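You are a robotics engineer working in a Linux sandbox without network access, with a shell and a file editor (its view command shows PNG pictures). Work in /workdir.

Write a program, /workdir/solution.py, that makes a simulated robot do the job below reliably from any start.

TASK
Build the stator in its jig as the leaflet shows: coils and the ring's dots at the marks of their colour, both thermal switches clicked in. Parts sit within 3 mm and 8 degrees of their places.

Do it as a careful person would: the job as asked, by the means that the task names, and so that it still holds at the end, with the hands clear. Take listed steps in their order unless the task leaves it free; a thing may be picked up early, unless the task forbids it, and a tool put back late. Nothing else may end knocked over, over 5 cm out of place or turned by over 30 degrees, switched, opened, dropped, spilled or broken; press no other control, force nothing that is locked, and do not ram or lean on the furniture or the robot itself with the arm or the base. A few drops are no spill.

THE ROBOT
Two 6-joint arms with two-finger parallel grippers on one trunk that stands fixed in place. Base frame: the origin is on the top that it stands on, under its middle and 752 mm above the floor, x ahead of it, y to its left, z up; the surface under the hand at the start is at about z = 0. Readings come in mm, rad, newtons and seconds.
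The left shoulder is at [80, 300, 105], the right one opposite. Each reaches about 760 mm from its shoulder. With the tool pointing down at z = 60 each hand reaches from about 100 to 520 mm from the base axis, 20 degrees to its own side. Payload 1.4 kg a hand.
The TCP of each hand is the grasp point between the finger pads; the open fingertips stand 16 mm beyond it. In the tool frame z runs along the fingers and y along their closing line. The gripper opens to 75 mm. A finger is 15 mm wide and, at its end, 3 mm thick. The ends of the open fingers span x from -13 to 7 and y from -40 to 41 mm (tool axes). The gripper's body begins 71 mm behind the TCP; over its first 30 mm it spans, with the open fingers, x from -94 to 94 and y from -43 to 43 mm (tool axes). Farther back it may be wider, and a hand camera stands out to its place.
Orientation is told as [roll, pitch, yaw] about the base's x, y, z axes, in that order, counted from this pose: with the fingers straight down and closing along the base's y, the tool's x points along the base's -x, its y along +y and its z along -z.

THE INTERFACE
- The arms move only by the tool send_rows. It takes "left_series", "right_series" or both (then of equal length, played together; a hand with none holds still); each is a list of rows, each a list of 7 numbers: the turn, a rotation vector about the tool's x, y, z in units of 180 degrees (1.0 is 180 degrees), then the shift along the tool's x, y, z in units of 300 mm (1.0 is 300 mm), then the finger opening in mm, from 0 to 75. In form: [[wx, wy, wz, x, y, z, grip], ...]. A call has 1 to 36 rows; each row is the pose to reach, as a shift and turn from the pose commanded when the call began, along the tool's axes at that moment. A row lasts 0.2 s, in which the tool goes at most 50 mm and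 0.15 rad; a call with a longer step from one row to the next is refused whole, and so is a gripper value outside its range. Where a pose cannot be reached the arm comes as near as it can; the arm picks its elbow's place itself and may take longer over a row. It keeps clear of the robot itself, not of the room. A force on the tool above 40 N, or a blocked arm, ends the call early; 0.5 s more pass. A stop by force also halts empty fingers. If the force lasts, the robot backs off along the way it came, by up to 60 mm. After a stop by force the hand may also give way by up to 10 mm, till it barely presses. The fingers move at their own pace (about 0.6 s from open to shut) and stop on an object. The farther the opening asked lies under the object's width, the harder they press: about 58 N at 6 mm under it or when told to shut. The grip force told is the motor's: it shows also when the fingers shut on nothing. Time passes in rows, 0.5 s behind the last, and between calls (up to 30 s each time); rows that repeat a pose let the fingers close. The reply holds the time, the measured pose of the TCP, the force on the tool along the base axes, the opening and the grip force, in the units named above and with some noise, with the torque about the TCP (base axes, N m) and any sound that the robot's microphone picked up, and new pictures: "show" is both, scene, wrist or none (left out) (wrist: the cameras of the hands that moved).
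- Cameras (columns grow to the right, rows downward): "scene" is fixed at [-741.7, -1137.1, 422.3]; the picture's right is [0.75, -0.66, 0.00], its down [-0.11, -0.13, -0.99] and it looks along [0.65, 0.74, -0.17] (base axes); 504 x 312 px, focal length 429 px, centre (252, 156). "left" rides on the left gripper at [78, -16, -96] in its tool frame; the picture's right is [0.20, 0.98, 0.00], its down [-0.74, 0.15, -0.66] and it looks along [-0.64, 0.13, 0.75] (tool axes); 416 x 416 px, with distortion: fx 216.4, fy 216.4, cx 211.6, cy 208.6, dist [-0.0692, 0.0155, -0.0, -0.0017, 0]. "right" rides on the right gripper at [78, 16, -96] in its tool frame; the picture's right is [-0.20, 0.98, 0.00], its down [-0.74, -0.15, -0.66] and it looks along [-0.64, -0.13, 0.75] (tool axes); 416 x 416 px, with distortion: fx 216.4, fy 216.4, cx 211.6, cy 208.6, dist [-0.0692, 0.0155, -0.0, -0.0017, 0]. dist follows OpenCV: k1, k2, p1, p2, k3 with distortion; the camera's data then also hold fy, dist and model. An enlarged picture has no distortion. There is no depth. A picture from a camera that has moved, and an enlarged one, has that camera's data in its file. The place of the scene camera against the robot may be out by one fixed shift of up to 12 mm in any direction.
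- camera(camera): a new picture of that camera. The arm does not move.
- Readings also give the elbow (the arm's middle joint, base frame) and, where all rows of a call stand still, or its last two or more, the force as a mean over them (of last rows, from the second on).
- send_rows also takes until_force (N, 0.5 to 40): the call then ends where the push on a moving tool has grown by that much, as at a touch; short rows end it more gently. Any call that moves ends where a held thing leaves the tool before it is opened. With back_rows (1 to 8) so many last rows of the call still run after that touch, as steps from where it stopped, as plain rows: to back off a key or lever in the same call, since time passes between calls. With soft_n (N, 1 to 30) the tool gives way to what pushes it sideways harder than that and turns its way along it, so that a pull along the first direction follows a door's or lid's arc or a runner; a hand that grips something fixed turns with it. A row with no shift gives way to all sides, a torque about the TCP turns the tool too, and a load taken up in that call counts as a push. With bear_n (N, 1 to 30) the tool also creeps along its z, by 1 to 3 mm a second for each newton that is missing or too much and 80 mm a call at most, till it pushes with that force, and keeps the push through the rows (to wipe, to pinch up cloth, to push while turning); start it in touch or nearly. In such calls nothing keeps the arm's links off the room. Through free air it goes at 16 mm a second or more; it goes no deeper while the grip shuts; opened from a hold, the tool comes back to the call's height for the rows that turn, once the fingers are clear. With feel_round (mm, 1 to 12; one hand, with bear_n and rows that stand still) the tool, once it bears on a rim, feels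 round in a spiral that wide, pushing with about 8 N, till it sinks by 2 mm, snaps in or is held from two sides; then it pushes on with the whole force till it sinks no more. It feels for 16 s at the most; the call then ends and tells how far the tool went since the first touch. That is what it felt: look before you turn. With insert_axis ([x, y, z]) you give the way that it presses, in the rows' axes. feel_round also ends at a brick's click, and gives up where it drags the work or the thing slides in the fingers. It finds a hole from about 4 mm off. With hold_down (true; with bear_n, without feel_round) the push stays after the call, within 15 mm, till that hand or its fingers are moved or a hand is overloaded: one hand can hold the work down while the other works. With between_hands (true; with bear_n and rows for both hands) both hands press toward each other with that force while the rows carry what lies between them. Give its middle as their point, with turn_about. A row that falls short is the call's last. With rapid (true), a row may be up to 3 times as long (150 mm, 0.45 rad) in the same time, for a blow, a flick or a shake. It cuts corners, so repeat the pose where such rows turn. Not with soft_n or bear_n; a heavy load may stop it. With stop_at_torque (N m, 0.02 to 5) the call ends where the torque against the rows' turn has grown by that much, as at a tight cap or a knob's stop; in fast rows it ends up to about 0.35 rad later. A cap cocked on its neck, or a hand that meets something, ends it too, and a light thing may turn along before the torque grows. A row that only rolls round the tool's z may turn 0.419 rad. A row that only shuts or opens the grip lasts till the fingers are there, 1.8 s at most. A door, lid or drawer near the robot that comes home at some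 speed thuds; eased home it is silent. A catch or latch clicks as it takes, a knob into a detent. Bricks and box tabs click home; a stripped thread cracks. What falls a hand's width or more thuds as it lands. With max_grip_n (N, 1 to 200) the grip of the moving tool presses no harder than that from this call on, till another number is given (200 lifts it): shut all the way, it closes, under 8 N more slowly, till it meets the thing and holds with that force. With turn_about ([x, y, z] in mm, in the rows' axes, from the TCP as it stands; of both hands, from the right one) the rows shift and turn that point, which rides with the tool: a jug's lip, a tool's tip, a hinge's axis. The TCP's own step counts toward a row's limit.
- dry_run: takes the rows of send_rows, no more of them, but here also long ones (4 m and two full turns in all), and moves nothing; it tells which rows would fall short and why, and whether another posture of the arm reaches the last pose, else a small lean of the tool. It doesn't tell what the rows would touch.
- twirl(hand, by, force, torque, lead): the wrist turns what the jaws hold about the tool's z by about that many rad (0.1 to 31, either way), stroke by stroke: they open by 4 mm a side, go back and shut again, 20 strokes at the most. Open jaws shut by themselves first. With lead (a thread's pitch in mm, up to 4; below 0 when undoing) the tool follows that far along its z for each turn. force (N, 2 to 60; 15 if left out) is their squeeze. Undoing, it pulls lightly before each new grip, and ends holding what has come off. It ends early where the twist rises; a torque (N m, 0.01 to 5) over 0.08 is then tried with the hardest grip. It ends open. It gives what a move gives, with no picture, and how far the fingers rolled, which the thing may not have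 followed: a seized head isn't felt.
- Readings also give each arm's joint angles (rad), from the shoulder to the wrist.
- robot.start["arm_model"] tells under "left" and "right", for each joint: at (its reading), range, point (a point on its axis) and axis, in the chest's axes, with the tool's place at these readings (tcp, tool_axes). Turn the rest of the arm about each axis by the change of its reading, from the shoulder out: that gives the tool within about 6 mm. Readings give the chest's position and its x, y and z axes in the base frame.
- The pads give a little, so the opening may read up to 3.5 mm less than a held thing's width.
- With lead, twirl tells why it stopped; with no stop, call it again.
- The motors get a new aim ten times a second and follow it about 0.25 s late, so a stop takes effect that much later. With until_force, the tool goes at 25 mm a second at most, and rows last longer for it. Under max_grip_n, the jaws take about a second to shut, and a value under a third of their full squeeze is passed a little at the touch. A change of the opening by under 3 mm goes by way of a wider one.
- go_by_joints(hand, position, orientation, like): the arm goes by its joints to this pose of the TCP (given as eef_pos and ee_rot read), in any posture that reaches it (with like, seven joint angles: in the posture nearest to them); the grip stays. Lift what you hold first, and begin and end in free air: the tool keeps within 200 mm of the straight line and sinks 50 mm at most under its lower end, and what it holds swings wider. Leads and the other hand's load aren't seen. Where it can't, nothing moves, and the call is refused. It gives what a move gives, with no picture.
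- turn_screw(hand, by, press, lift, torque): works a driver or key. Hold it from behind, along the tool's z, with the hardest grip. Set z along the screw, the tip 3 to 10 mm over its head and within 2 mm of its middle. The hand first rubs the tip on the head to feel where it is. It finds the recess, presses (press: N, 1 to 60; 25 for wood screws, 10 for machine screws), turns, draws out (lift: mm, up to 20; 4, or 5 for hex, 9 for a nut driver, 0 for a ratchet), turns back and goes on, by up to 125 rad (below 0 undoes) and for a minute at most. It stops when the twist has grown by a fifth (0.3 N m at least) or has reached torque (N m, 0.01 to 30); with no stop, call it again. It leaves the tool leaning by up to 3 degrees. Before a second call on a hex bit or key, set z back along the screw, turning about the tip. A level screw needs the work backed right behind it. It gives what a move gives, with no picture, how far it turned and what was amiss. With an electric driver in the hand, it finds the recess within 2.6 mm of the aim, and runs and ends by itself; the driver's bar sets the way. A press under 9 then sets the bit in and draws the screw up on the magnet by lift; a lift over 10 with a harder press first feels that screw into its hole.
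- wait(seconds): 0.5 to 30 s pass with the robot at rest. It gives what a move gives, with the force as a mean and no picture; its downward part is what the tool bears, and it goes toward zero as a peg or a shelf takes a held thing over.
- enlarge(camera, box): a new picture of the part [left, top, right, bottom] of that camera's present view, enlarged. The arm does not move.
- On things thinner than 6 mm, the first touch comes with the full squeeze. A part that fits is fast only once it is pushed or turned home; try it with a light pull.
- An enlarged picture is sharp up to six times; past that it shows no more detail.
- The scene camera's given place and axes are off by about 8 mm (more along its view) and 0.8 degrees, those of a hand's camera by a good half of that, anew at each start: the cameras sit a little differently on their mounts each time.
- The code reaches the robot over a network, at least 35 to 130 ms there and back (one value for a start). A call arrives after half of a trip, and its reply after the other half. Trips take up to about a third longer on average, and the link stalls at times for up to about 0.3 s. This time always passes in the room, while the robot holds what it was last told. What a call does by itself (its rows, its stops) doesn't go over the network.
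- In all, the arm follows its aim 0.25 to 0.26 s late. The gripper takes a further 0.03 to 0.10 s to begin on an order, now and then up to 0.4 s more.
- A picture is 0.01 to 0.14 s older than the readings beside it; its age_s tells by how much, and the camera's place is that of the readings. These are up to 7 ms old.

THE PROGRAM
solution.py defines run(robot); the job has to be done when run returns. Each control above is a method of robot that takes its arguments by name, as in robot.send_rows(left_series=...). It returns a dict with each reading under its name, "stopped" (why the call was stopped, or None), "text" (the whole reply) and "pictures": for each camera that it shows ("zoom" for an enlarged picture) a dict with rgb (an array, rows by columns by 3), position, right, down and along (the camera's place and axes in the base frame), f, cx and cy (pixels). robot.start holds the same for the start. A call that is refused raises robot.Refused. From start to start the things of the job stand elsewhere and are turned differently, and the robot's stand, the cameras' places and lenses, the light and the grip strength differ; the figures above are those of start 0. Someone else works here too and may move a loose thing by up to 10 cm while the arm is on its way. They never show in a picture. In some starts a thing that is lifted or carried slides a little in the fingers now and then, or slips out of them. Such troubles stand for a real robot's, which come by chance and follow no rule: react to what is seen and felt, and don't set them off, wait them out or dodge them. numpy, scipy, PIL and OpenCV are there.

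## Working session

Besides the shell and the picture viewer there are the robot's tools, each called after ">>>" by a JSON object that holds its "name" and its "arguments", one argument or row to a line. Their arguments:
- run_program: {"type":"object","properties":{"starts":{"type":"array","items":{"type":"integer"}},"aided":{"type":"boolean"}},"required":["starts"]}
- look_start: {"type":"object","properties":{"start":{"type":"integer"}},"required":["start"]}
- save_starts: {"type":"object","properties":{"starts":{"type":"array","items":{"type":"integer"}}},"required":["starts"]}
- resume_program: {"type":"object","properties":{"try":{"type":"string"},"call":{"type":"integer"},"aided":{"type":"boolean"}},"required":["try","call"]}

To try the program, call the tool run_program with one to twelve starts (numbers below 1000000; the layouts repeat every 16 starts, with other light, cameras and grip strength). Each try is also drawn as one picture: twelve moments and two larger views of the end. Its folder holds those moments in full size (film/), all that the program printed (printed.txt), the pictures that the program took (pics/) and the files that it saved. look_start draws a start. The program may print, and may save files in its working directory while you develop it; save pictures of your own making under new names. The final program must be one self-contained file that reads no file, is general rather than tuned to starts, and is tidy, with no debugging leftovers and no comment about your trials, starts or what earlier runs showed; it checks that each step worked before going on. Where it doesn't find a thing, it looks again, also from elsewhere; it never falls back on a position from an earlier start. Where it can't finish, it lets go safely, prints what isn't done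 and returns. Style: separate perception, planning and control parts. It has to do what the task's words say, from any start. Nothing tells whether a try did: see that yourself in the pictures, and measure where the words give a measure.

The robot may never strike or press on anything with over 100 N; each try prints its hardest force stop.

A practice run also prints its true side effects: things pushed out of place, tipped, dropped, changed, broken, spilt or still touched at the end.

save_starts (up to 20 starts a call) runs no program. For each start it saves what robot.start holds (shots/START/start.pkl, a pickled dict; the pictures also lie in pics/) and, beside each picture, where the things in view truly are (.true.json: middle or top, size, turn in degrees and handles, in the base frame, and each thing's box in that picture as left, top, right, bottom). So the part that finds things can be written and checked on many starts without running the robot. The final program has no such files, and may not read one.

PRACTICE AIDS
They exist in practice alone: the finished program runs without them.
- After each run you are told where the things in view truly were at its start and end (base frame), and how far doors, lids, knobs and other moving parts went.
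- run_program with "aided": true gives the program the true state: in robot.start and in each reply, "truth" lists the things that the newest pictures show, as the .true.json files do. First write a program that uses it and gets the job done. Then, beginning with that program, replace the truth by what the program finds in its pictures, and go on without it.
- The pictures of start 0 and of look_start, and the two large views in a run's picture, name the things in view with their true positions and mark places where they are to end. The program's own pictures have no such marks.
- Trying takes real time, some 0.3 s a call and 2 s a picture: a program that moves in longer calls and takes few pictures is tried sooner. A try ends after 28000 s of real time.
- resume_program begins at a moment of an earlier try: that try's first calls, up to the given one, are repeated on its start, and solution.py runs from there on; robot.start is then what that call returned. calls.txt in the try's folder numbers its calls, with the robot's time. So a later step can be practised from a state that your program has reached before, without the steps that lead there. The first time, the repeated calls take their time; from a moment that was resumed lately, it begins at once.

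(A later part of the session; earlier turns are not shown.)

```bash
cd /workdir && ls && wc -l src/*.py dev/*.py && cat mk.sh && cat src/a_geometry.py src/b_shapes.py
```

```text
__pycache__
dev
mk.sh
mont.py
pics
runs
shots
solution.py
src
start0
    92 src/a_geometry.py
   201 src/b_shapes.py
   141 src/c_arm.py
   384 src/d_perception.py
   144 src/e_planning.py
   105 src/f_control.py
   124 src/g_job.py
    21 dev/arm0.py
    40 dev/base.py
    12 dev/c0.py
    21 dev/cam.py
    58 dev/dots.py
    23 dev/e1.py
    24 dev/e2.py
    42 dev/e3.py
    23 dev/e4.py
    25 dev/e5.py
    11 dev/e6.py
    11 dev/ed.py
    75 dev/eng.py
    37 dev/ffit.py
    42 dev/fitkin.py
    31 dev/fitkin2.py
    47 dev/fitkin3.py
    31 dev/k.py
    34 dev/kin.py
     1 dev/lib.py
    43 dev/models.py
    14 dev/mont.py
    17 dev/paints.py
    37 dev/pfit.py
    34 dev/rec.py
    20 dev/sl.py
    17 dev/t.py
    30 dev/tail0.py
    13 dev/x1.py
  2025 total
#!/bin/sh
cd /workdir; cat src/[a-h]_*.py dev/rec.py dev/tail0.py "$@" > solution.py; python3 -m py_compile solution.py
"""Builds the stator in its jig: yoke, six coils, six wedges, link ring, two thermal switches.

Lengths are in mm, angles in rad, poses are 4 x 4 matrices. The world frame lies close to the
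robot's base frame, with the bench top at z = 0. The file has these parts: geometry, shapes,
arm model, perception, planning, control, and the job itself.
"""
import functools
import itertools

import cv2
import numpy as np
from scipy.spatial import ConvexHull
from scipy.spatial.transform import Rotation

# ======================================================================================
# Geometry
# ======================================================================================

X, Y, Z = np.eye(3)
DEG = np.pi / 180
DOWN = np.diag([-1.0, 1.0, -1.0])  # the tool's axes with the fingers straight down


def unit(v):
    return v / (np.linalg.norm(v, axis=-1, keepdims=True) + 1e-12)


def skew(a):
    return np.array([[0, -a[2], a[1]], [a[2], 0, -a[0]], [-a[1], a[0], 0]])


def spin(axis, angle):
    k = skew(axis)
    return np.eye(3) + np.sin(angle) * k + (1 - np.cos(angle)) * k @ k


def frame(rotation=np.eye(3), position=(0, 0, 0)):
    pose = np.eye(4)
    pose[:3, :3], pose[:3, 3] = rotation, position
    return pose


def shift(x=0.0, y=0.0, z=0.0):
    return frame(position=(x, y, z))


def turn(axis, angle, about=np.zeros(3)):
    rotation = spin(axis, angle)
    return frame(rotation, about - rotation @ about)


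def inverse(pose):
    return frame(pose[:3, :3].T, -pose[:3, :3].T @ pose[:3, 3])


def apply(pose, points):
    return np.asarray(points) @ pose[:3, :3].T + pose[:3, 3]


def from_twist(twist):
    """Pose from a shift and a rotation vector."""
    return frame(Rotation.from_rotvec(twist[3:]).as_matrix(), twist[:3])


def to_twist(pose):
    return np.r_[pose[:3, 3], Rotation.from_matrix(pose[:3, :3]).as_rotvec()]


def lever(pose, point):
    """Maps a small twist in the axes of a pose to the shift of a point and a turn, in world axes."""
    rotation = pose[:3, :3]
    return np.block([[rotation, -skew(point - pose[:3, 3]) @ rotation], [np.zeros((3, 3)), rotation]])


def heading(pose):
    return np.arctan2(pose[1, 0], pose[0, 0])


def apart(a, b):
    """Distance of two points seen from above."""
    return np.hypot(a[0] - b[0], a[1] - b[1])


def angle_between(a, b):
    return np.arccos(np.clip((np.sum(a[:3, :3] * b[:3, :3]) - 1) / 2, -1, 1))


def certainty(*spreads):
    """Information matrix of independent errors."""
    return np.diag(1 / np.square(np.array(spreads, float)))


# ======================================================================================
# Shapes: every thing is a set of painted convex solids
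# ======================================================================================

PAINTS = {  # usual colour, and how far its tint strays (see tint)
    'bench': ((146, 132, 108), (.025, .025, .25)), 'plate': ((48, 48, 48), (.04, .04, .25)),
    'red': ((161, 41, 43), (.2, .08, .25)), 'yellow': ((194, 157, 36), (.05, .22, .22)),
    'blue': ((40, 66, 145), (.14, .12, .25)), 'white': ((190, 184, 168), (.03, .035, .3)),
    'steel': ((72, 71, 66), (.04, .04, .45)), 'iron': ((64, 61, 57), (.05, .05, .4)),
    'copper': ((94, 41, 13), (.15, .2, .3)), 'brass': ((110, 85, 35), (.2, .3, .4)),
    'green': ((58, 119, 94), (.15, .06, .35)), 'black': ((42, 43, 43), (.06, .06, .4)),
    'orange': ((185, 88, 40), (.08, .1, .2)), 'tin': ((101, 91, 74), (.04, .04, .25)),
    'finger': ((66, 66, 68), (.04, .04, .3))}
PAINT_NAMES = list(PAINTS)
ALBEDO, STRAY = np.array(list(PAINTS.values()), np.float32).transpose(1, 0, 2)
CREASED = np.isin(PAINT_NAMES, ('red', 'yellow', 'blue', 'white', 'iron', 'black', 'orange'))  # their folds show
COLOURS = ('red', 'yellow', 'blue')
PLATE_TOP = 8.0
MARK_RADIUS = 72.0
FINGERTIP = 14.0  # from the TCP to the end of the fingers


class Body:
    """Solids given as (corners, paint, spacing of the edge samples or 0 for none)."""

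    def __init__(self, solids):
        self.corners = np.vstack([corners for corners, _, _ in solids])
        self.centre = (self.corners.min(0) + self.corners.max(0)) / 2
        self.radius = np.linalg.norm(self.corners - self.centre, axis=1).max()
        self.solids, samples, outline = [], [], [self.corners]
        for corners, paint, spacing in solids:
            planes = ConvexHull(corners).equations
            planes = planes[np.unique(planes.round(5) + 0.0, axis=0, return_index=True)[1]]
            middle = corners.mean(0)
            self.solids.append((planes, PAINT_NAMES.index(paint), middle,
                                np.linalg.norm(corners - middle, axis=1).max()))
            if spacing:
                samples += self._edge_samples(corners, planes, spacing)
            outline += [sample[0] for sample in self._edge_samples(corners, planes, 2 * spacing or self.radius / 12)]
        self.outline = np.unique(np.vstack(outline).round(), axis=0, return_index=True)[1]
        self.outline = np.vstack(outline)[self.outline]
        samples = np.array(samples).reshape(-1, 4, 3)
        self.points, self.tangents, self.faces = samples[:, 0], samples[:, 1], samples[:, 2:]

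    @staticmethod
    def _edge_samples(corners, planes, spacing):
        on = abs(corners @ planes[:, :3].T + planes[:, 3]) < 2e-3
        is_decal = np.ptp(corners[:, 2]) < 0.2
        samples = []
        for i, j in zip(*np.nonzero(np.triu(on.astype(int) @ on.T == 2, 1))):
            edge = corners[j] - corners[i]
            length = np.linalg.norm(edge)
            if length < 0.8 or is_decal and corners[i, 2] < corners[:, 2].max():
                continue
            count = max(1, round(length / spacing))
            samples += [[corners[i] + edge * (k + 0.5) / count, edge / length, *planes[on[i] & on[j], :3]]
                        for k in range(count)]
        return samples

    def clearance(self, points, limit):
        """Lower bound of the distance from the points to the body, at most the limit."""
        points = points[np.linalg.norm(points - self.centre, axis=1) < self.radius + limit]
        if not len(points):
            return limit
        return min(limit, *((points @ planes[:, :3].T + planes[:, 3]).max(1).min() for planes, *_ in self.solids))


def prism(outline, bottom, top):
    return np.array([[x, y, z] for z in (bottom, top) for x, y in outline], float)


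def box(x0, x1, y0, y1, z0, z1):
    return prism([(x0, y0), (x1, y0), (x1, y1), (x0, y1)], z0, z1)


def taper(x0, half0, x1, half1, z0, z1):
    return prism([(x0, -half0), (x1, -half1), (x1, half1), (x0, half0)], z0, z1)


def circle(radius, count, x=0.0):
    angles = np.arange(count) * 2 * np.pi / count
    return np.c_[x + radius * np.cos(angles), radius * np.sin(angles)]


def turned(corners, degrees):
    return corners @ spin(Z, degrees * DEG).T


@functools.cache
def jig_body(marks):
    """Origin on the plate's top; mark k lies at k * 60 degrees."""
    solids = [(box(-81.1, 81.1, -81.1, 81.1, -PLATE_TOP, 0), 'plate', 6),
              (np.vstack([prism(circle(18.5, 24), 0, 33), prism(circle(16.5, 24), 33, 35)[24:]]), 'steel', 0)]
    for k, colour in enumerate(marks):
        solids += [(turned(prism(circle(7.5, 20, MARK_RADIUS), 0, 0.05), 60 * k), colour, 3),
                   (turned(box(44.7, 50.9, -5, 5, 0, 9), 60 * k + 30), 'iron', 0)]
    block = np.vstack([box(51.5, 60, -17, 17, 0, 17.5), box(53.5, 58, -15, 15, 17.5, 19.5)[4:]])
    return Body(solids + [(turned(block, angle), 'white', 0) for angle in (60, 180, 300)])


def yoke_body():
    """A hexagonal ring with a dovetail slot in the middle of each side."""
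    slope, corner = np.tan(30 * DEG), (55 * np.cos(30 * DEG), 27.5)
    back = [(46, -46 * slope), (corner[0], -corner[1]), (51, -21.7), (51, 21.7), corner, (46, 46 * slope)]
    cheeks = [[(40, s * 4.6), (46, s * 6.75), (46, s * 46 * slope), (40, s * 40 * slope)] for s in (1, -1)]
    return Body([(turned(prism(outline, 0, 28), 60 * k), 'iron', 3) for k in range(6) for outline in [back] + cheeks])


def coil_body(colour):
    """Origin under the tab, x toward the dovetail."""
    winding = np.vstack([taper(-5.8, 9.25, 10.7, 18.5, 3, 42.2), taper(-5.8, 6.3, 10.7, 15.5, 0, 45.2)])
    return Body([(winding, 'copper', 2), (box(10.7, 11.16, -17.64, 17.64, 1.9, 44.6), colour, 2),
                 (taper(11.16, 3.76, 17.53, 6.18, 9.9, 36.9), 'iron', 1.5),
                 (taper(-9.04, 7.53, -5.8, 9.25, 9.7, 36.8), 'iron', 2),
                 (box(-9, 9, -5.68, 5.68, 45.2, 58), colour, 1), (box(-0.9, 7.1, -0.9, 0.9, 58, 63), 'brass', 1.5)])


@functools.cache
def ring_body(marks):
    outer, inner = circle(41, 24), circle(15, 24)
    solids = [(prism([inner[k], outer[k], outer[k - 1], inner[k - 1]], 11, 16), 'green', 5) for k in range(24)]
    solids += [(turned(taper(13.5, 7.8, 37.5, 21.6, 6, 11), 60 * k + 30), 'green', 0) for k in range(6)]
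    solids += [(turned(prism(circle(5.23, 16, 33), 16, 16.05), 60 * k), c, 2) for k, c in enumerate(marks)]
    walls = [box(20.6, 23.63, -11.4, 11.4, 16, 24), box(32.37, 35.4, -11.4, 11.4, 16, 24),
             box(23.63, 32.37, 8.38, 11.4, 16, 24), box(23.63, 32.37, -11.4, -8.38, 16, 24)]
    return Body(solids + [(turned(wall, angle), 'black', 2) for angle in (90, 270) for wall in walls])


def finger_body(side):
    levels = [(FINGERTIP, -4.6, 6.75, -0.15, 2.86), (-11.8, -28, 6.9, 0.65, 7.15), (-55, -64.5, 6.6, 3.1, 25.25)]
    rings = [[(x, side * y, z) for x in (x0, x1) for y in (y0, y1)] for z, x0, x1, y0, y1 in levels]
    return Body([(np.array(a + b), 'finger', spacing) for a, b, spacing in zip(rings, rings[1:], (1.5, 3))])


YOKE = yoke_body()
COILS = {colour: coil_body(colour) for colour in COLOURS}
WEDGE = Body([(box(-12.1, 12.1, -2.45, 2.45, 0, 58), 'white', 1.5)])
SWITCH = Body([(box(-7.9, 7.9, -3.95, 3.95, 0, 12.5), 'tin', 1), (box(-7.9, 7.9, -3.95, 3.95, 12.5, 23.7), 'orange', 1)])
RACK = Body([(box(-19.9, 19.9, -125, 125, 0, 3.3), 'plate', 5), (box(-18.7, 18.7, -105, 105, 3.3, 18.6), 'plate', 5)])
RACK_SLOTS = [shift(0, 36 * k - 90, 4) for k in range(6)]
FINGERS = {side: finger_body(side) for side in (1, -1)}
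PALM = Body([(box(-80, 7, -62, 62, -101, -55), 'finger', 0)])
WRIST = Body([(box(-90, 94, -45, 45, -125, -71), 'finger', 0), (box(-90, 5, -45, 45, -250, -125), 'finger', 0)])
MAST = Body([(prism(circle(45, 12), 0, 700), 'steel', 0)])


def hand_scene(tool, opening):
    """The hand as (body, pose) pairs, fingers first."""
    return [(body, tool @ shift(y=side * opening / 2)) for side, body in FINGERS.items()] + [(PALM, tool)]


def hand_bulk(tool, opening):
    return hand_scene(tool, opening) + [(WRIST, tool)]


def gap(movers, others, limit):
    """Least distance between two lists of (body, pose) pairs, at most the limit."""
    for (a, pose_a), (b, pose_b) in itertools.product(movers, others):
        between = inverse(pose_b) @ pose_a
        if np.linalg.norm(apply(between, a.centre) - b.centre) < a.radius + b.radius + limit:
            limit = b.clearance(apply(between, a.outline), limit)
            limit = a.clearance(apply(inverse(between), b.outline), limit)
    return limit


def lowest(scene):
    return min(apply(pose, body.corners)[:, 2].min() for body, pose in scene)


def highest(scene):
    return max(apply(pose, body.corners)[:, 2].max() for body, pose in scene)


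def cast(scene, origin, rays):
    """Casts unit rays into a scene of (body, pose) pairs over the bench: range, paint, normal, index."""
    reach, paints = np.full(len(rays), 1e4), np.zeros(len(rays), int)
    normals, owners = np.tile(Z, (len(rays), 1)), np.full(len(rays), -1)

    def toward(directions, centre, radius):
        gap = centre @ centre - radius ** 2
        return directions @ centre > np.sqrt(gap) if gap > 0 else np.ones(len(directions), bool)

    for index, (body, pose) in enumerate(scene):
        start, local = (origin - pose[:3, 3]) @ pose[:3, :3], rays @ pose[:3, :3]
        near = np.nonzero(toward(local, body.centre - start, body.radius))[0]
        local = local[near]
        for planes, paint, middle, radius in body.solids if len(near) else ():
            aimed = toward(local, middle - start, radius)
            if not aimed.any():
                continue
            slopes = local[aimed] @ planes[:, :3].T + 1e-12
            ranges = -(planes[:, :3] @ start + planes[:, 3]) / slopes
            entries = np.where(slopes < 0, ranges, -1e9)
            entry, chosen = entries.max(1), near[aimed]
            hit = (entry < np.where(slopes > 0, ranges, 1e9).min(1)) & (entry > 0) & (entry < reach[chosen])
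            chosen = chosen[hit]
            reach[chosen], paints[chosen], owners[chosen] = entry[hit], paint, index
            normals[chosen] = planes[entries[hit].argmax(1), :3] @ pose[:3, :3].T
    return reach, paints, normals, owners
```

```bash
cd /workdir && cat src/c_arm.py src/d_perception.py
```

```text
# ======================================================================================
# Arm model: nominal kinematics, and the true arm as calibrated against the jig
# ======================================================================================

SIDES = {'left': 1.0, 'right': -1.0}
JOINT_LOW = np.array([-2.583, -1.535, 0.035, -1.535, 0.035, -2.059])
JOINT_HIGH = np.array([3.019, 2.059, 3.054, 1.535, 3.106, 2.059])
JOINT_REFERENCE = np.array([0, 0, 1, 1, 1, 0]) * np.pi / 2


def shoulder(side):
    return np.array([60, 300 * SIDES[side], 105.0])


def chain(side, joints):
    """Nominal tool pose, and a point on each joint's axis and its direction."""
    sign, y = SIDES[side], 300 * SIDES[side]
    points = np.array([[60, y, 64], [80, y, 105], [80, y, 369], [325, y, 429], [325, y, 355], [325, y, 319.7]])
    axes = np.array([-sign * Z, Y, Y, Y, sign * X, sign * Z])
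    motion = np.eye(4)
    for k, angle in enumerate(joints - JOINT_REFERENCE):
        step = turn(axes[k], angle, points[k])
        points[k], axes[k] = apply(motion, points[k]), motion[:3, :3] @ axes[k]
        motion = motion @ step
    return motion @ frame(DOWN, (281, y, 188.75)), points, axes


def forward(side, joints):
    return chain(side, joints)[0]


def backward(side, tool):
    """Nominal joint angles for a tool pose, or None beyond the reach."""
    sign = SIDES[side]
    wrist = apply(tool, (-44, 0, -166.25)) - shoulder(side)
    bearing = np.arctan2(wrist[1], wrist[0])
    local = spin(Z, -bearing) @ tool[:3, :3]
    sway, pitch = np.arcsin(np.clip(local[1, 2], -1, 1)), np.arctan2(-local[0, 2], -local[2, 2])
    across = (spin(Y, pitch) @ spin(X, sway)).T @ local[:, 0]
    out, up = np.hypot(wrist[0], wrist[1]) - 20 + 74 * np.sin(pitch), wrist[2] + 74 * np.cos(pitch)
    upper, fore, span = 264.0, np.hypot(245, 60), np.hypot(out, up)
    if span > upper + fore - 4:
        return None
    bend = np.arccos(np.clip((span ** 2 - upper ** 2 - fore ** 2) / (2 * upper * fore), -1, 1))
    lift = np.arctan2(out, up) - np.arctan2(fore * np.sin(bend), upper + fore * np.cos(bend))
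    elbow = bend + np.arctan2(60, 245)
    return np.array([(-sign * bearing - JOINT_LOW[0]) % (2 * np.pi) + JOINT_LOW[0], lift, elbow,
                     pitch + np.pi - lift - elbow, np.pi / 2 + sign * sway, sign * np.arctan2(-across[1], -across[0])])


def room(joints):
    """Distance to the nearest joint limit."""
    return -1.0 if joints is None else min((joints - JOINT_LOW).min(), (JOINT_HIGH - joints).min())


def gravity_torques(side, joints):
    tool, points, axes = chain(side, joints)
    centres = np.array([(points[1] + points[2]) / 2, (points[2] + points[3]) / 2, points[3], apply(tool, (-40, 0, -110))])
    weights = 9.81e-3 * np.array([1.47, 0.98, 0.8, 0.9]) * (np.array([1, 2, 3, 5]) >= np.arange(6)[:, None])
    moments = weights @ centres - weights.sum(1)[:, None] * points
    return (np.cross(moments, -Z) * axes).sum(1)


class ArmModel:
    """Where the camera and the fingers truly are at given joint readings.

    Five groups of six errors: base pose, joint zeros, sag per N m, play, and camera mount.
    """
    EXPECTED = np.r_[np.zeros(12), np.array([0, .045, .07, .33, .85, 0, -.175, -.03, -.012, -.02, -.06, -.05]) * DEG,
                     np.zeros(6)]
    SPREAD = np.r_[3, 3, 3, .015, .015, 1e-4, np.full(6, 0.04),
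                   np.array([1e-3, .02, .03, .12, .2, .03, .025, .02, .01, .01, .02, .02]) * DEG, 1, 1, 1.5, .005, .005, .005]

    def __init__(self, side, nominal_mount):
        self.side, self.nominal_mount = side, nominal_mount
        self.mount = nominal_mount  # the camera in the frame of the fingers
        self.errors = self.EXPECTED.copy()

    def _base(self):
        pivot = shift(*shoulder(self.side))
        return pivot @ from_twist(self.errors[:6]) @ inverse(pivot)

    def _loads(self, joints, lead):
        return np.array([np.ones(6), gravity_torques(self.side, joints), np.tanh(400 * lead) * np.ones(6)])

    def _bend(self, joints, lead):
        return (self.errors[6:24].reshape(3, 6) * self._loads(joints, lead)).sum(0)

    def camera(self, joints, lead=0.0):
        """lead: how far the joints' commands lie ahead of their readings."""
        flange = self._base() @ forward(self.side, joints + self._bend(joints, lead))
        return flange @ self.mount @ from_twist(self.errors[24:])

    def tool(self, joints, lead=0.0):
        return self.camera(joints, lead) @ inverse(self.mount)

    def joints(self, tool):
        """Joint readings that put the fingers at a true pose, or None beyond the reach."""
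        flange = tool @ self.mount @ inverse(self.mount @ from_twist(self.errors[24:]))
        joints = backward(self.side, inverse(self._base()) @ flange)
        return None if joints is None else joints - self._bend(joints, 0.0)

    def sensitivity(self, joints, lead, point):
        """How a point that rides with the camera shifts and turns with each error."""
        base = self._base()
        _, points, axes = chain(self.side, joints + self._bend(joints, lead))
        points, axes = apply(base, points), axes @ base[:3, :3].T
        by_joint = np.c_[np.cross(axes, point - points), axes].T
        return np.hstack([lever(base @ shift(*shoulder(self.side)), point),
                          *(by_joint * load for load in self._loads(joints, lead)),
                          lever(self.camera(joints, lead), point)])


def calibrate(models, sightings, jig):
    """Fits both arms' errors and the jig's place to sightings of the jig; returns its pose.

    A sighting is (side, joints, lead, jig pose in the camera's frame, information of that pose).
    """
    size = len(ArmModel.EXPECTED)
    columns = {side: slice(3 + k * size, 3 + (k + 1) * size) for k, side in enumerate(models)}
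    prior = certainty(1e3, 1e3, 10, *np.tile(ArmModel.SPREAD, len(models)))
    for _ in range(4):
        normal = prior.copy()
        pull = prior @ np.r_[0, 0, 0, np.concatenate([model.EXPECTED - model.errors for model in models.values()])]
        for side, joints, lead, in_camera, information in sightings:
            seen = models[side].camera(joints, lead) @ in_camera
            misfit = to_twist(inverse(jig) @ seen)
            slope = np.zeros((6, len(pull)))
            slope[[0, 1, 5], [0, 1, 2]] = -1
            slope[:, columns[side]] = lever(jig, jig[:3, 3]).T @ models[side].sensitivity(joints, lead, seen[:3, 3])
            weight = np.linalg.inv(np.linalg.inv(information) + np.diag(np.square([.25, .25, .2, .0012, .0012, .001])))
            weight /= np.sqrt(1 + misfit @ weight @ misfit / 20)
            normal += slope.T @ weight @ slope
            pull -= slope.T @ weight @ misfit
        step = np.linalg.solve(normal, pull)
        jig = jig @ shift(step[0], step[1]) @ turn(Z, step[2])
        for side, model in models.items():
            model.errors += step[columns[side]]
    return jig


# ======================================================================================
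# Perception
# ======================================================================================

class Picture:
    """A white-balanced picture with the true pose of its camera."""

    def __init__(self, data, pose, balance):
        self.rgb = data['rgb'].astype(np.float32) * np.float32(balance)
        self.pose, self.eye = pose, pose[:3, 3]
        self.f, self.middle = data['f'], np.array([data['cx'], data['cy']]) - 0.5
        self.distortion = np.array(data.get('dist', np.zeros(5)), float)
        self.size = np.array(self.rgb.shape[1::-1])

    def project(self, points):
        """Pixels of world points; points behind or far beside the camera land far outside."""
        local = apply(inverse(self.pose), points)
        ahead = np.hypot(local[..., 0], local[..., 1]) < 1.7 * local[..., 2]
        x, y = (local[..., k] / np.where(ahead, local[..., 2], 1e9) for k in (0, 1))
        k1, k2, p1, p2, k3 = self.distortion
        r2 = x * x + y * y
        gain = 1 + r2 * (k1 + r2 * (k2 + r2 * k3))
        bent = np.stack([x * gain + 2 * p1 * x * y + p2 * (r2 + 2 * x * x),
                         y * gain + p1 * (r2 + 2 * y * y) + 2 * p2 * x * y], -1)
        return np.where(ahead[..., None], bent * self.f + self.middle, -1e4)

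    def inside(self, pixels, margin=0.0):
        return ((pixels >= margin) & (pixels <= self.size - 1 - margin)).all(-1)

    def rays(self, pixels):
        flat = (np.asarray(pixels, float).reshape(-1, 1, 2) - self.middle) / self.f
        flat = cv2.undistortPointsIter(flat, np.eye(3), self.distortion, None, None, (3, 20, 1e-6))[:, 0]
        return unit(np.c_[flat, np.ones(len(flat))]) @ self.pose[:3, :3].T

    def on_level(self, pixels, height):
        rays = self.rays(pixels)
        return self.eye + rays * ((height - self.eye[2]) / np.minimum(rays[:, 2:], -1e-3))

    def scale(self, point):
        """Pixels per mm at a point."""
        return self.f / max(20.0, (point - self.eye) @ self.pose[:3, 2])

    def sample(self, pixels):
        pixels = pixels.astype(np.float32)
        return cv2.remap(self.rgb, pixels[..., 0], pixels[..., 1], cv2.INTER_LINEAR, borderMode=cv2.BORDER_REPLICATE)


def camera_reading(data):
    left, _, right = np.linalg.svd(np.array([data['right'], data['down'], data['along']]).T)
    return frame(left @ right, data['position'])


def white_balance(pictures):
    """Channel gains that give the bench, which fills most of the upper part of a view, its usual colour."""
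    pixels = np.vstack([data['rgb'][:170:4, ::4].reshape(-1, 3) for data in pictures]).astype(float)
    bench = np.median(pixels, axis=0)
    for _ in range(3):
        bench = np.median(pixels[abs(np.log((pixels + 5) / (bench + 5))).max(1) < 0.35], axis=0)
    return ALBEDO[0] / bench


def colour_masks(rgb):
    hue, saturation, value = cv2.split(cv2.cvtColor(rgb, cv2.COLOR_RGB2HSV))
    vivid = (saturation > 0.52) & (value > 50)
    return {'red': vivid & ((hue < 8) | (hue > 335)), 'orange': vivid & (hue >= 8) & (hue < 30) & (value > 95),
            'yellow': vivid & (hue > 36) & (hue < 64) & (saturation > 0.6), 'blue': vivid & (hue > 214) & (hue < 250),
            'green': (saturation > 0.3) & (value > 45) & (hue > 125) & (hue < 178),
            'dark': (value < 72) & (saturation < 0.35) | (value < 140) & (saturation < 0.19),
            'white': (value > 150) & (saturation < 0.18),
            'bench': (value > 85) & (value < 215) & (saturation > 0.19) & (saturation < 0.4) & (hue > 20) & (hue < 60)}


def blobs(picture, mask, height, least, most):
    """Pixel and place of each patch of a mask whose area at that height lies within the bounds (mm^2)."""
    _, _, stats, centres = cv2.connectedComponentsWithStats(mask.astype(np.uint8))
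    found = []
    for count, pixel in zip(stats[1:, cv2.CC_STAT_AREA], centres[1:]):
        if count >= 10:
            point = picture.on_level(pixel, height)[0]
            sight = unit(point - picture.eye)
            if sight[2] < -0.35 and least < count / picture.scale(point) ** 2 * (sight @ picture.pose[:3, 2]) < most:
                found.append((pixel, point))
    return found


# ---- Fitting a body's edges to a picture ----

def visible_edges(picture, scene, count):
    """Edge samples of the first bodies of a scene that show with contrast: point, pixel, normal, step in colour."""
    points, tangents = [], []
    for body, pose in scene[:count]:
        facing = np.einsum('nij,nj->ni', body.faces, body.points - apply(inverse(pose), picture.eye)).min(1) < 0
        points.append(apply(pose, body.points[facing]))
        tangents.append(body.tangents[facing] @ pose[:3, :3].T)
    points, tangents = np.vstack(points), np.vstack(tangents)
    shown = picture.inside(picture.project(points), 4)
    points, tangents = points[shown], tangents[shown]
    sights = unit(points - picture.eye)
    across = np.cross(sights, tangents)
    aside = unit(across) / picture.f
    reach, paints, normals, _ = cast(scene, picture.eye, np.vstack([sights, unit(sights + aside), unit(sights - aside)]))
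    (_, one, other), (_, face, next_face) = np.split(paints, 3), np.split(normals, 3)
    steps = ALBEDO[one] - ALBEDO[other]
    faint = np.linalg.norm(steps, axis=1) < 45  # which side is brighter then depends on the light
    steps[faint] = ALBEDO[one[faint]]
    keep = ((reach[:len(points)] > np.linalg.norm(points - picture.eye, axis=1) - 0.3) & (np.linalg.norm(across, axis=1) > 0.25)
            & ((one != other) | CREASED[one] & ((face * next_face).sum(1) < 0.5)))
    points, pixels = points[keep], picture.project(points[keep])
    along = picture.project(points + 0.1 * tangents[keep]) - pixels
    normals = unit(along[:, ::-1] * (1, -1))
    normals *= np.sign(((picture.project(points + 0.1 * across[keep]) - pixels) * normals).sum(1))[:, None]
    return points, pixels, normals, steps[keep], faint[keep]


def seek_edges(picture, pixels, normals, steps, faint, span):
    """Offset along each normal, within a span of pixels, of the expected step in colour, and its strength."""
    offsets = np.arange(-np.ceil(2 * span) - 6, np.ceil(2 * span) + 7) / 2
    line = pixels[:, None] + normals[:, None] * offsets[:, None]
    profile = sum(picture.sample(line + side * normals[:, None, ::-1] * (1, -1)) for side in (-1, 0, 1)) / 3
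    taps = np.arange(-4, 5)
    kernel = taps * np.exp(-taps ** 2 / 5.0)
    slope = np.lib.stride_tricks.sliding_window_view(profile, 9, axis=1) @ (2 * kernel / abs(kernel).sum())
    offsets = offsets[5:-5]
    strength = np.einsum('nsc,nc->ns', slope, unit(steps))
    strength[faint] = abs(strength[faint])
    likeness = (strength / (np.linalg.norm(slope, axis=2) + 1e-6))[:, 1:-1]
    before, here, after = strength[:, :-2], strength[:, 1:-1], strength[:, 2:]
    merit = ((here >= before) & (here > after) & (likeness > 0.5)) * here * likeness * np.exp(-0.75 * (offsets / span) ** 2)
    best = np.arange(len(pixels)), merit.argmax(1)
    finer = (before[best] - after[best]) / np.minimum(before[best] - 2 * here[best] + after[best], -1e-6)
    return offsets[best[1]] + np.clip(finer / 4, -0.5, 0.5), np.where(merit[best] > 0, here[best], 0)


def fit_edges(views, prior, spans):
    """Finds the small motion that lays bodies onto their edges in the pictures.

    A view is (picture, origin, moving bodies posed in that origin, other bodies). Each pass searches
    one span (mm). Returns the motion in the origin's axes, its information and the share of edges met.
    """
    twist, information, share = np.zeros(6), prior, 0.0
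    for span in spans:
        rows = []
        for picture, origin, movers, others in views:
            origin = origin @ from_twist(twist)
            scene = [(body, origin @ pose) for body, pose in movers] + others
            points, pixels, normals, steps, faint = visible_edges(picture, scene, len(movers))
            if len(points) < 8:
                continue
            scale = picture.scale(points.mean(0))
            width = max(1.5, span * scale)
            offset, strength = seek_edges(picture, pixels, normals, steps, faint, width)
            slope = np.stack([((picture.project(points + 0.01 * axis) - pixels) * normals).sum(1) / 0.01
                              for axis in origin[:3, :3].T], 1)
            rows.append(np.c_[slope, np.cross(apply(inverse(origin), points), slope), offset, strength,
                              np.where(faint, 0.3, 1), np.tile((width, np.hypot(0.3, 0.07 * scale)), (len(points), 1))])
        if not rows:
            return np.eye(4), prior, 0.0
        rows = np.vstack(rows)
        slopes, (offsets, strengths, worth, widths, slack) = rows[:, :6], rows[:, 6:].T
        trust = worth * np.minimum(strengths / 12, 1) / slack ** 2 * min(1.0, 80 * len(views) / worth.sum())
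        step = np.zeros(6)
        for divisor in (2, 3, 4, 5, 5):
            weights = trust / (1 + ((offsets - slopes @ step) * divisor / widths) ** 2) * np.minimum(1, 3 / widths)
            information = prior + (slopes.T * weights) @ slopes
            step = np.linalg.solve(information, (slopes.T * weights) @ offsets - prior @ twist)
        twist = to_twist(from_twist(twist) @ from_twist(step))
        share = np.average((strengths > 2.5) & (abs(offsets - slopes @ step) < 3 * slack), weights=worth)
    return from_twist(twist), information, share


# ---- Matching a body's colours to a picture ----

def tint(rgb):
    """Red against green, blue against green, and brightness, each as a logarithm."""
    level = np.log(rgb + 20)
    return np.stack([level[..., 0] - level[..., 1], level[..., 2] - level[..., 1], level.mean(-1)], -1)


def paint_evidence(tints, paint):
    """How much better than the bench a paint explains each pixel, from -1 to 1."""
    def likeness(k):
        return np.exp(-np.square((tints - tint(ALBEDO[k])) / STRAY[k]).sum(-1) / 8)
    return likeness(paint) - likeness(0)


def match_poses(picture, bodies, poses, point, span, others):
    """Slides each pose of some bodies over the picture, up to a span (mm) round a point.

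    Returns (merit, pose) pairs, the best first; the poses keep their height.
    """
    centre = np.mean([apply(pose, body.centre) for body, pose in bodies], axis=0)
    radius = max(np.linalg.norm(apply(pose, body.centre) - centre) + body.radius for body, pose in bodies)
    cell = min(radius / 20, 2.5)
    half, extra = int(radius / cell) + 2, int(span / cell) + 1
    aim = np.array([point[0], point[1], apply(poses[0], centre)[2]])
    sight = unit(aim - picture.eye)
    right = unit(np.cross(picture.pose[:3, 1], sight))
    steps = np.arange(-half - extra, half + extra + 1) * cell
    grid = aim + steps[None, :, None] * right + steps[:, None, None] * np.cross(sight, right)
    pixels, rays = picture.project(grid), unit(grid - picture.eye)
    free = cast(others, picture.eye, rays.reshape(-1, 3))[0].reshape(grid.shape[:2]) > np.linalg.norm(aim - picture.eye)
    tints = tint(picture.sample(pixels))
    evidence = {paint: np.float32(paint_evidence(tints, paint) - 0.1) * (free & picture.inside(pixels))
                for paint in {paint for body, _ in bodies for _, paint, *_ in body.solids}}
    inner, found = rays[extra:-extra, extra:-extra], []
    for pose in poses:
        middle = apply(pose, centre)
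        pose = shift(*(aim + sight * (middle[2] - aim[2]) / sight[2] - middle)) @ pose
        paints = cast([(body, pose @ own) for body, own in bodies], picture.eye, inner.reshape(-1, 3))[1]
        paints = paints.reshape(inner.shape[:2])
        merit = sum(cv2.matchTemplate(evidence[paint], np.float32(paints == paint), cv2.TM_CCORR) for paint in evidence)
        row, column = np.unravel_index(merit.argmax(), merit.shape)
        ray = rays[row + half, column + half]
        place = picture.eye + ray * (middle[2] - picture.eye[2]) / min(ray[2], -0.05)
        found.append((merit[row, column], shift(*(place - apply(pose, centre))) @ pose))
    return sorted(found, key=lambda entry: -entry[0])


def colour_agreement(picture, bodies, others):
    """How well the bodies' paints show where they should (up to 1), and the share of them that is in sight."""
    corners = np.vstack([apply(pose, body.corners) for body, pose in bodies])
    centre = corners.mean(0)
    sight = unit(centre - picture.eye)
    right = unit(np.cross(picture.pose[:3, 1], sight))
    steps = np.linspace(-1, 1, 40) * np.linalg.norm(corners - centre, axis=1).max()
    grid = (centre + steps[None, :, None] * right + steps[:, None, None] * np.cross(sight, right)).reshape(-1, 3)
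    rays, pixels = unit(grid - picture.eye), picture.project(grid)
    reach, paints, _, owners = cast(bodies, picture.eye, rays)
    shown = (owners >= 0) & picture.inside(pixels) & (reach <= cast(others, picture.eye, rays)[0])
    if shown.sum() < 10:
        return 0.0, 0.0
    evidence = paint_evidence(tint(picture.sample(pixels[None, shown])[0]), paints[shown])
    ideal = paint_evidence(tint(ALBEDO[paints[shown]]), paints[shown])
    return evidence.sum() / ideal.sum(), shown.sum() / np.sum(owners >= 0)


def locate(picture, bodies, poses, point, span, others):
    """The pose, among some on the bench, in which bodies show near a point, and how sure that is (0 to 1)."""
    results, tried = [], []
    for _, pose in match_poses(picture, bodies, poses, point, span, others):
        if len(tried) < 4 and all(angle_between(pose, other) > 14 * DEG for other in tried):
            tried.append(pose)
            pose, share = settle(picture, bodies, pose, others)
            agreement, shown = colour_agreement(picture, [(body, pose @ own) for body, own in bodies], others)
            results.append((share * np.clip(agreement / 0.55, 0, 1) * min(1, shown / 0.5), pose))
    sureness, pose = max(results, key=lambda entry: entry[0])
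    return pose, sureness


def settle(picture, bodies, pose, others, spans=(3, 2, 1.2, 0.8, 0.6)):
    """Refines the pose of bodies that rest on something level; returns it and the share of edges met."""
    origin = shift(*apply(pose, bodies[0][0].centre))
    movers = [(body, inverse(origin) @ pose @ own) for body, own in bodies]
    motion, _, share = fit_edges([(picture, origin, movers, others)], certainty(10, 10, 2.5, .007, .007, .3), spans)
    return origin @ motion @ inverse(origin) @ pose, share


# ---- The jig, the hand and the leaflet ----

def mark_hexagons(picture):
    """Poses and mark colours of what looks like the jig's ring of six marks, the fullest first."""
    masks = colour_masks(picture.rgb)
    spots = [(k, pixel, point) for k, colour in enumerate(COLOURS)
             for pixel, point in blobs(picture, masks[colour], PLATE_TOP, 50, 290)]
    marks = prism(circle(MARK_RADIUS, 6), 0, 0)[:6]
    found = {}
    for (first, _, a), (second, _, b) in itertools.permutations(spots, 2):
        if first == second or abs(apart(a, b) / MARK_RADIUS - 1) > 0.25:
            continue
        centre = a + spin(Z, 60 * DEG) @ (b - a)
        colours = [(first + k * (second - first)) % 3 for k in range(6)]
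        pairs = [(k, n) for k in range(6) for n, (colour, _, point) in enumerate(spots)
                 if colour == colours[k] and apart(point, centre + turned(a - centre, 60 * k)) < 16]
        if len({k for k, _ in pairs}) == len(pairs) >= 4:
            pose = shift(*centre) @ turn(Z, np.arctan2(*(a - centre)[1::-1]))
            found[frozenset(n for _, n in pairs)] = pairs, pose, tuple(COLOURS[colour] for colour in colours)
    for pairs, pose, colours in sorted(found.values(), key=lambda entry: -len(entry[0]))[:4]:
        local, pixels = marks[[k for k, _ in pairs]], np.array([spots[n][1] for _, n in pairs])
        for _ in range(5):
            now = picture.project(apply(pose, local))
            slope = np.stack([(picture.project(apply(pose @ from_twist(1e-3 * axis), local)) - now).ravel() / 1e-3
                              for axis in np.eye(6)], 1)
            step = np.linalg.solve(slope.T @ slope + certainty(30, 30, 10, .05, .05, .3), slope.T @ (pixels - now).ravel())
            pose = pose @ from_twist(step)
        if pose[2, 2] > np.cos(15 * DEG) and abs(pose[2, 3] - PLATE_TOP) < 45:
            yield pose, colours


def find_jig(picture, expected=None):
    """(sureness, pose, mark colours, information) of the empty jig in a picture, or None.

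    expected: its pose and mark colours as far as they are known.
    """
    results = []
    for pose, colours in mark_hexagons(picture):
        for k in range(6):
            marks, start = colours[k:] + colours[:k], pose @ turn(Z, 60 * k * DEG)
            if expected is None or marks == expected[1] and angle_between(start, expected[0]) < 30 * DEG:
                view = picture, start, [(jig_body(marks), np.eye(4))], picture.hand
                motion, information, share = fit_edges([view], certainty(10, 10, 10, .1, .1, .1), (3, 1.5, 0.7, 0.5))
                agreement, _ = colour_agreement(picture, [(jig_body(marks), start @ motion)], picture.hand)
                if share > 0.6:
                    results.append((share * agreement, start @ motion, marks, information))
    return max(results, key=lambda entry: entry[0], default=None)


def fit_mount(shots, mount):
    """The camera's pose in the frame of the fingers, from pictures of them as (picture, opening)."""
    views = [(picture, picture.pose @ inverse(mount), hand_scene(np.eye(4), opening), []) for picture, opening in shots]
    motion, _, share = fit_edges(views, certainty(5, 5, 5, .006, .006, .006), (10, 8, 6, 4, 3, 2, 1.2, 0.8, 0.8))
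    return inverse(motion) @ mount, share


def find_leaflet(pictures):
    """The leaflet as a tent on the line where white meets the bench: (body, pose), or None."""
    feet = []
    for picture in pictures:
        masks = colour_masks(picture.rgb)
        white = cv2.morphologyEx(np.uint8(masks['white']), cv2.MORPH_OPEN, np.ones((5, 5)))
        rim = cv2.dilate(white, np.ones((3, 3))) > white
        rows, columns = np.nonzero(rim & (cv2.dilate(np.uint8(masks['bench']), np.ones((5, 5))) > 0))
        if len(rows):
            points = picture.on_level(np.c_[columns, rows], 0)
            nearer = picture.project(points - 12 * unit((points - picture.eye) * (1, 1, 0)))
            nearer = np.clip(nearer, 0, picture.size - 1).astype(int)
            points = points[masks['bench'][nearer[:, 1], nearer[:, 0]], :2]
            feet.append(np.unique((points / 3).round(), axis=0) * 3)
    feet = np.vstack(feet + [np.zeros((0, 2))])
    feet = feet[(np.hypot(*feet.T) > 330) & (np.hypot(*feet.T) < 850)]
    best = 40, None, None
    for angle in np.arange(-90, 90, 1.5) * DEG:
        out = feet @ (np.cos(angle), np.sin(angle))
        counts = np.convolve(np.histogram(out, np.arange(340, 760, 4))[0], np.ones(3), 'same')
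        if counts.max() > best[0]:
            best = counts.max(), angle, 342 + 4 * counts.argmax()
    if best[1] is None:
        return None
    pose = turn(Z, best[1]) @ shift(best[2])
    local = apply(inverse(pose), np.c_[feet, np.zeros(len(feet))])
    low, high = np.percentile(local[abs(local[:, 0]) < 6, 1], (1, 99))
    tent = [(x, y, z) for x, z in ((0, 0), (96, 268), (193, 0)) for y in (min(low, high - 425), max(high, low + 425))]
    return Body([(np.array(tent), 'white', 0)]), pose


# ---- Loose things ----

def dark_outlines(picture, hand):
    """Places where the yoke or the wedge rack may stand: ('yoke' or 'rack', point, heading)."""
    steps = np.arange(-520, 521, 5.0)
    grid = picture.eye * (1, 1, 0) + np.stack([*np.meshgrid(steps, steps), np.full((len(steps),) * 2, 15)], -1)
    pixels, rays = picture.project(grid), unit(grid - picture.eye)
    seen = picture.inside(pixels) & (rays[..., 2] < -0.42)
    seen[seen] = cast(hand, picture.eye, rays[seen])[3] < 0
    masks = colour_masks(picture.sample(pixels))
    x, y = np.meshgrid(steps[72:-72], steps[72:-72])

    def share(mask, region, unseen):
        return cv2.filter2D(np.float32(np.where(seen, mask, unseen)), -1, np.float32(region / region.sum()),
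                            borderType=cv2.BORDER_CONSTANT)

    radius = np.hypot(x, y)
    merits = [('yoke', 0.0, share(masks['dark'], abs(radius - 47) < 7, 0.4) - share(masks['dark'], abs(radius - 80) < 12, 0.2)
               - 0.3 * share(masks['dark'], radius < 18, 0.5))]
    for angle in np.arange(0, 180, 7.5) * DEG:
        across, along = abs(x * np.cos(angle) + y * np.sin(angle)), abs(y * np.cos(angle) - x * np.sin(angle))
        bar = (across < 18) & (along < 120)
        merits.append(('rack', angle, share(masks['dark'] | masks['white'], bar, 0.4)
                       - share(masks['dark'], (across < 60) & (along < 150) & ((across > 30) | (along > 130)), 0.2)
                       - np.maximum(share(masks['white'], bar, 0) - 0.35, 0) * 2))
    for kind in ('yoke', 'rack'):
        _, angle, merit = max((entry for entry in merits if entry[0] == kind), key=lambda entry: entry[2].max())
        if merit.max() > 0.5:
            yield kind, grid[np.unravel_index(merit.argmax(), merit.shape)], angle


def colour_patches(picture):
    """Places where a coil (named by its colour), the ring or a switch may stand: (kind, point)."""
    masks = colour_masks(picture.rgb)
    green = cv2.morphologyEx(np.uint8(masks['green']), cv2.MORPH_CLOSE, np.ones((3, 3)))
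    found = [('ring', point) for _, point in blobs(picture, green, 14, 800, 6000)]
    found += [(colour, point) for colour in COLOURS for _, point in blobs(picture, masks[colour], 42, 110, 2000)]
    return found + [('switch', point) for _, point in blobs(picture, masks['orange'], 17, 50, 450)]
```

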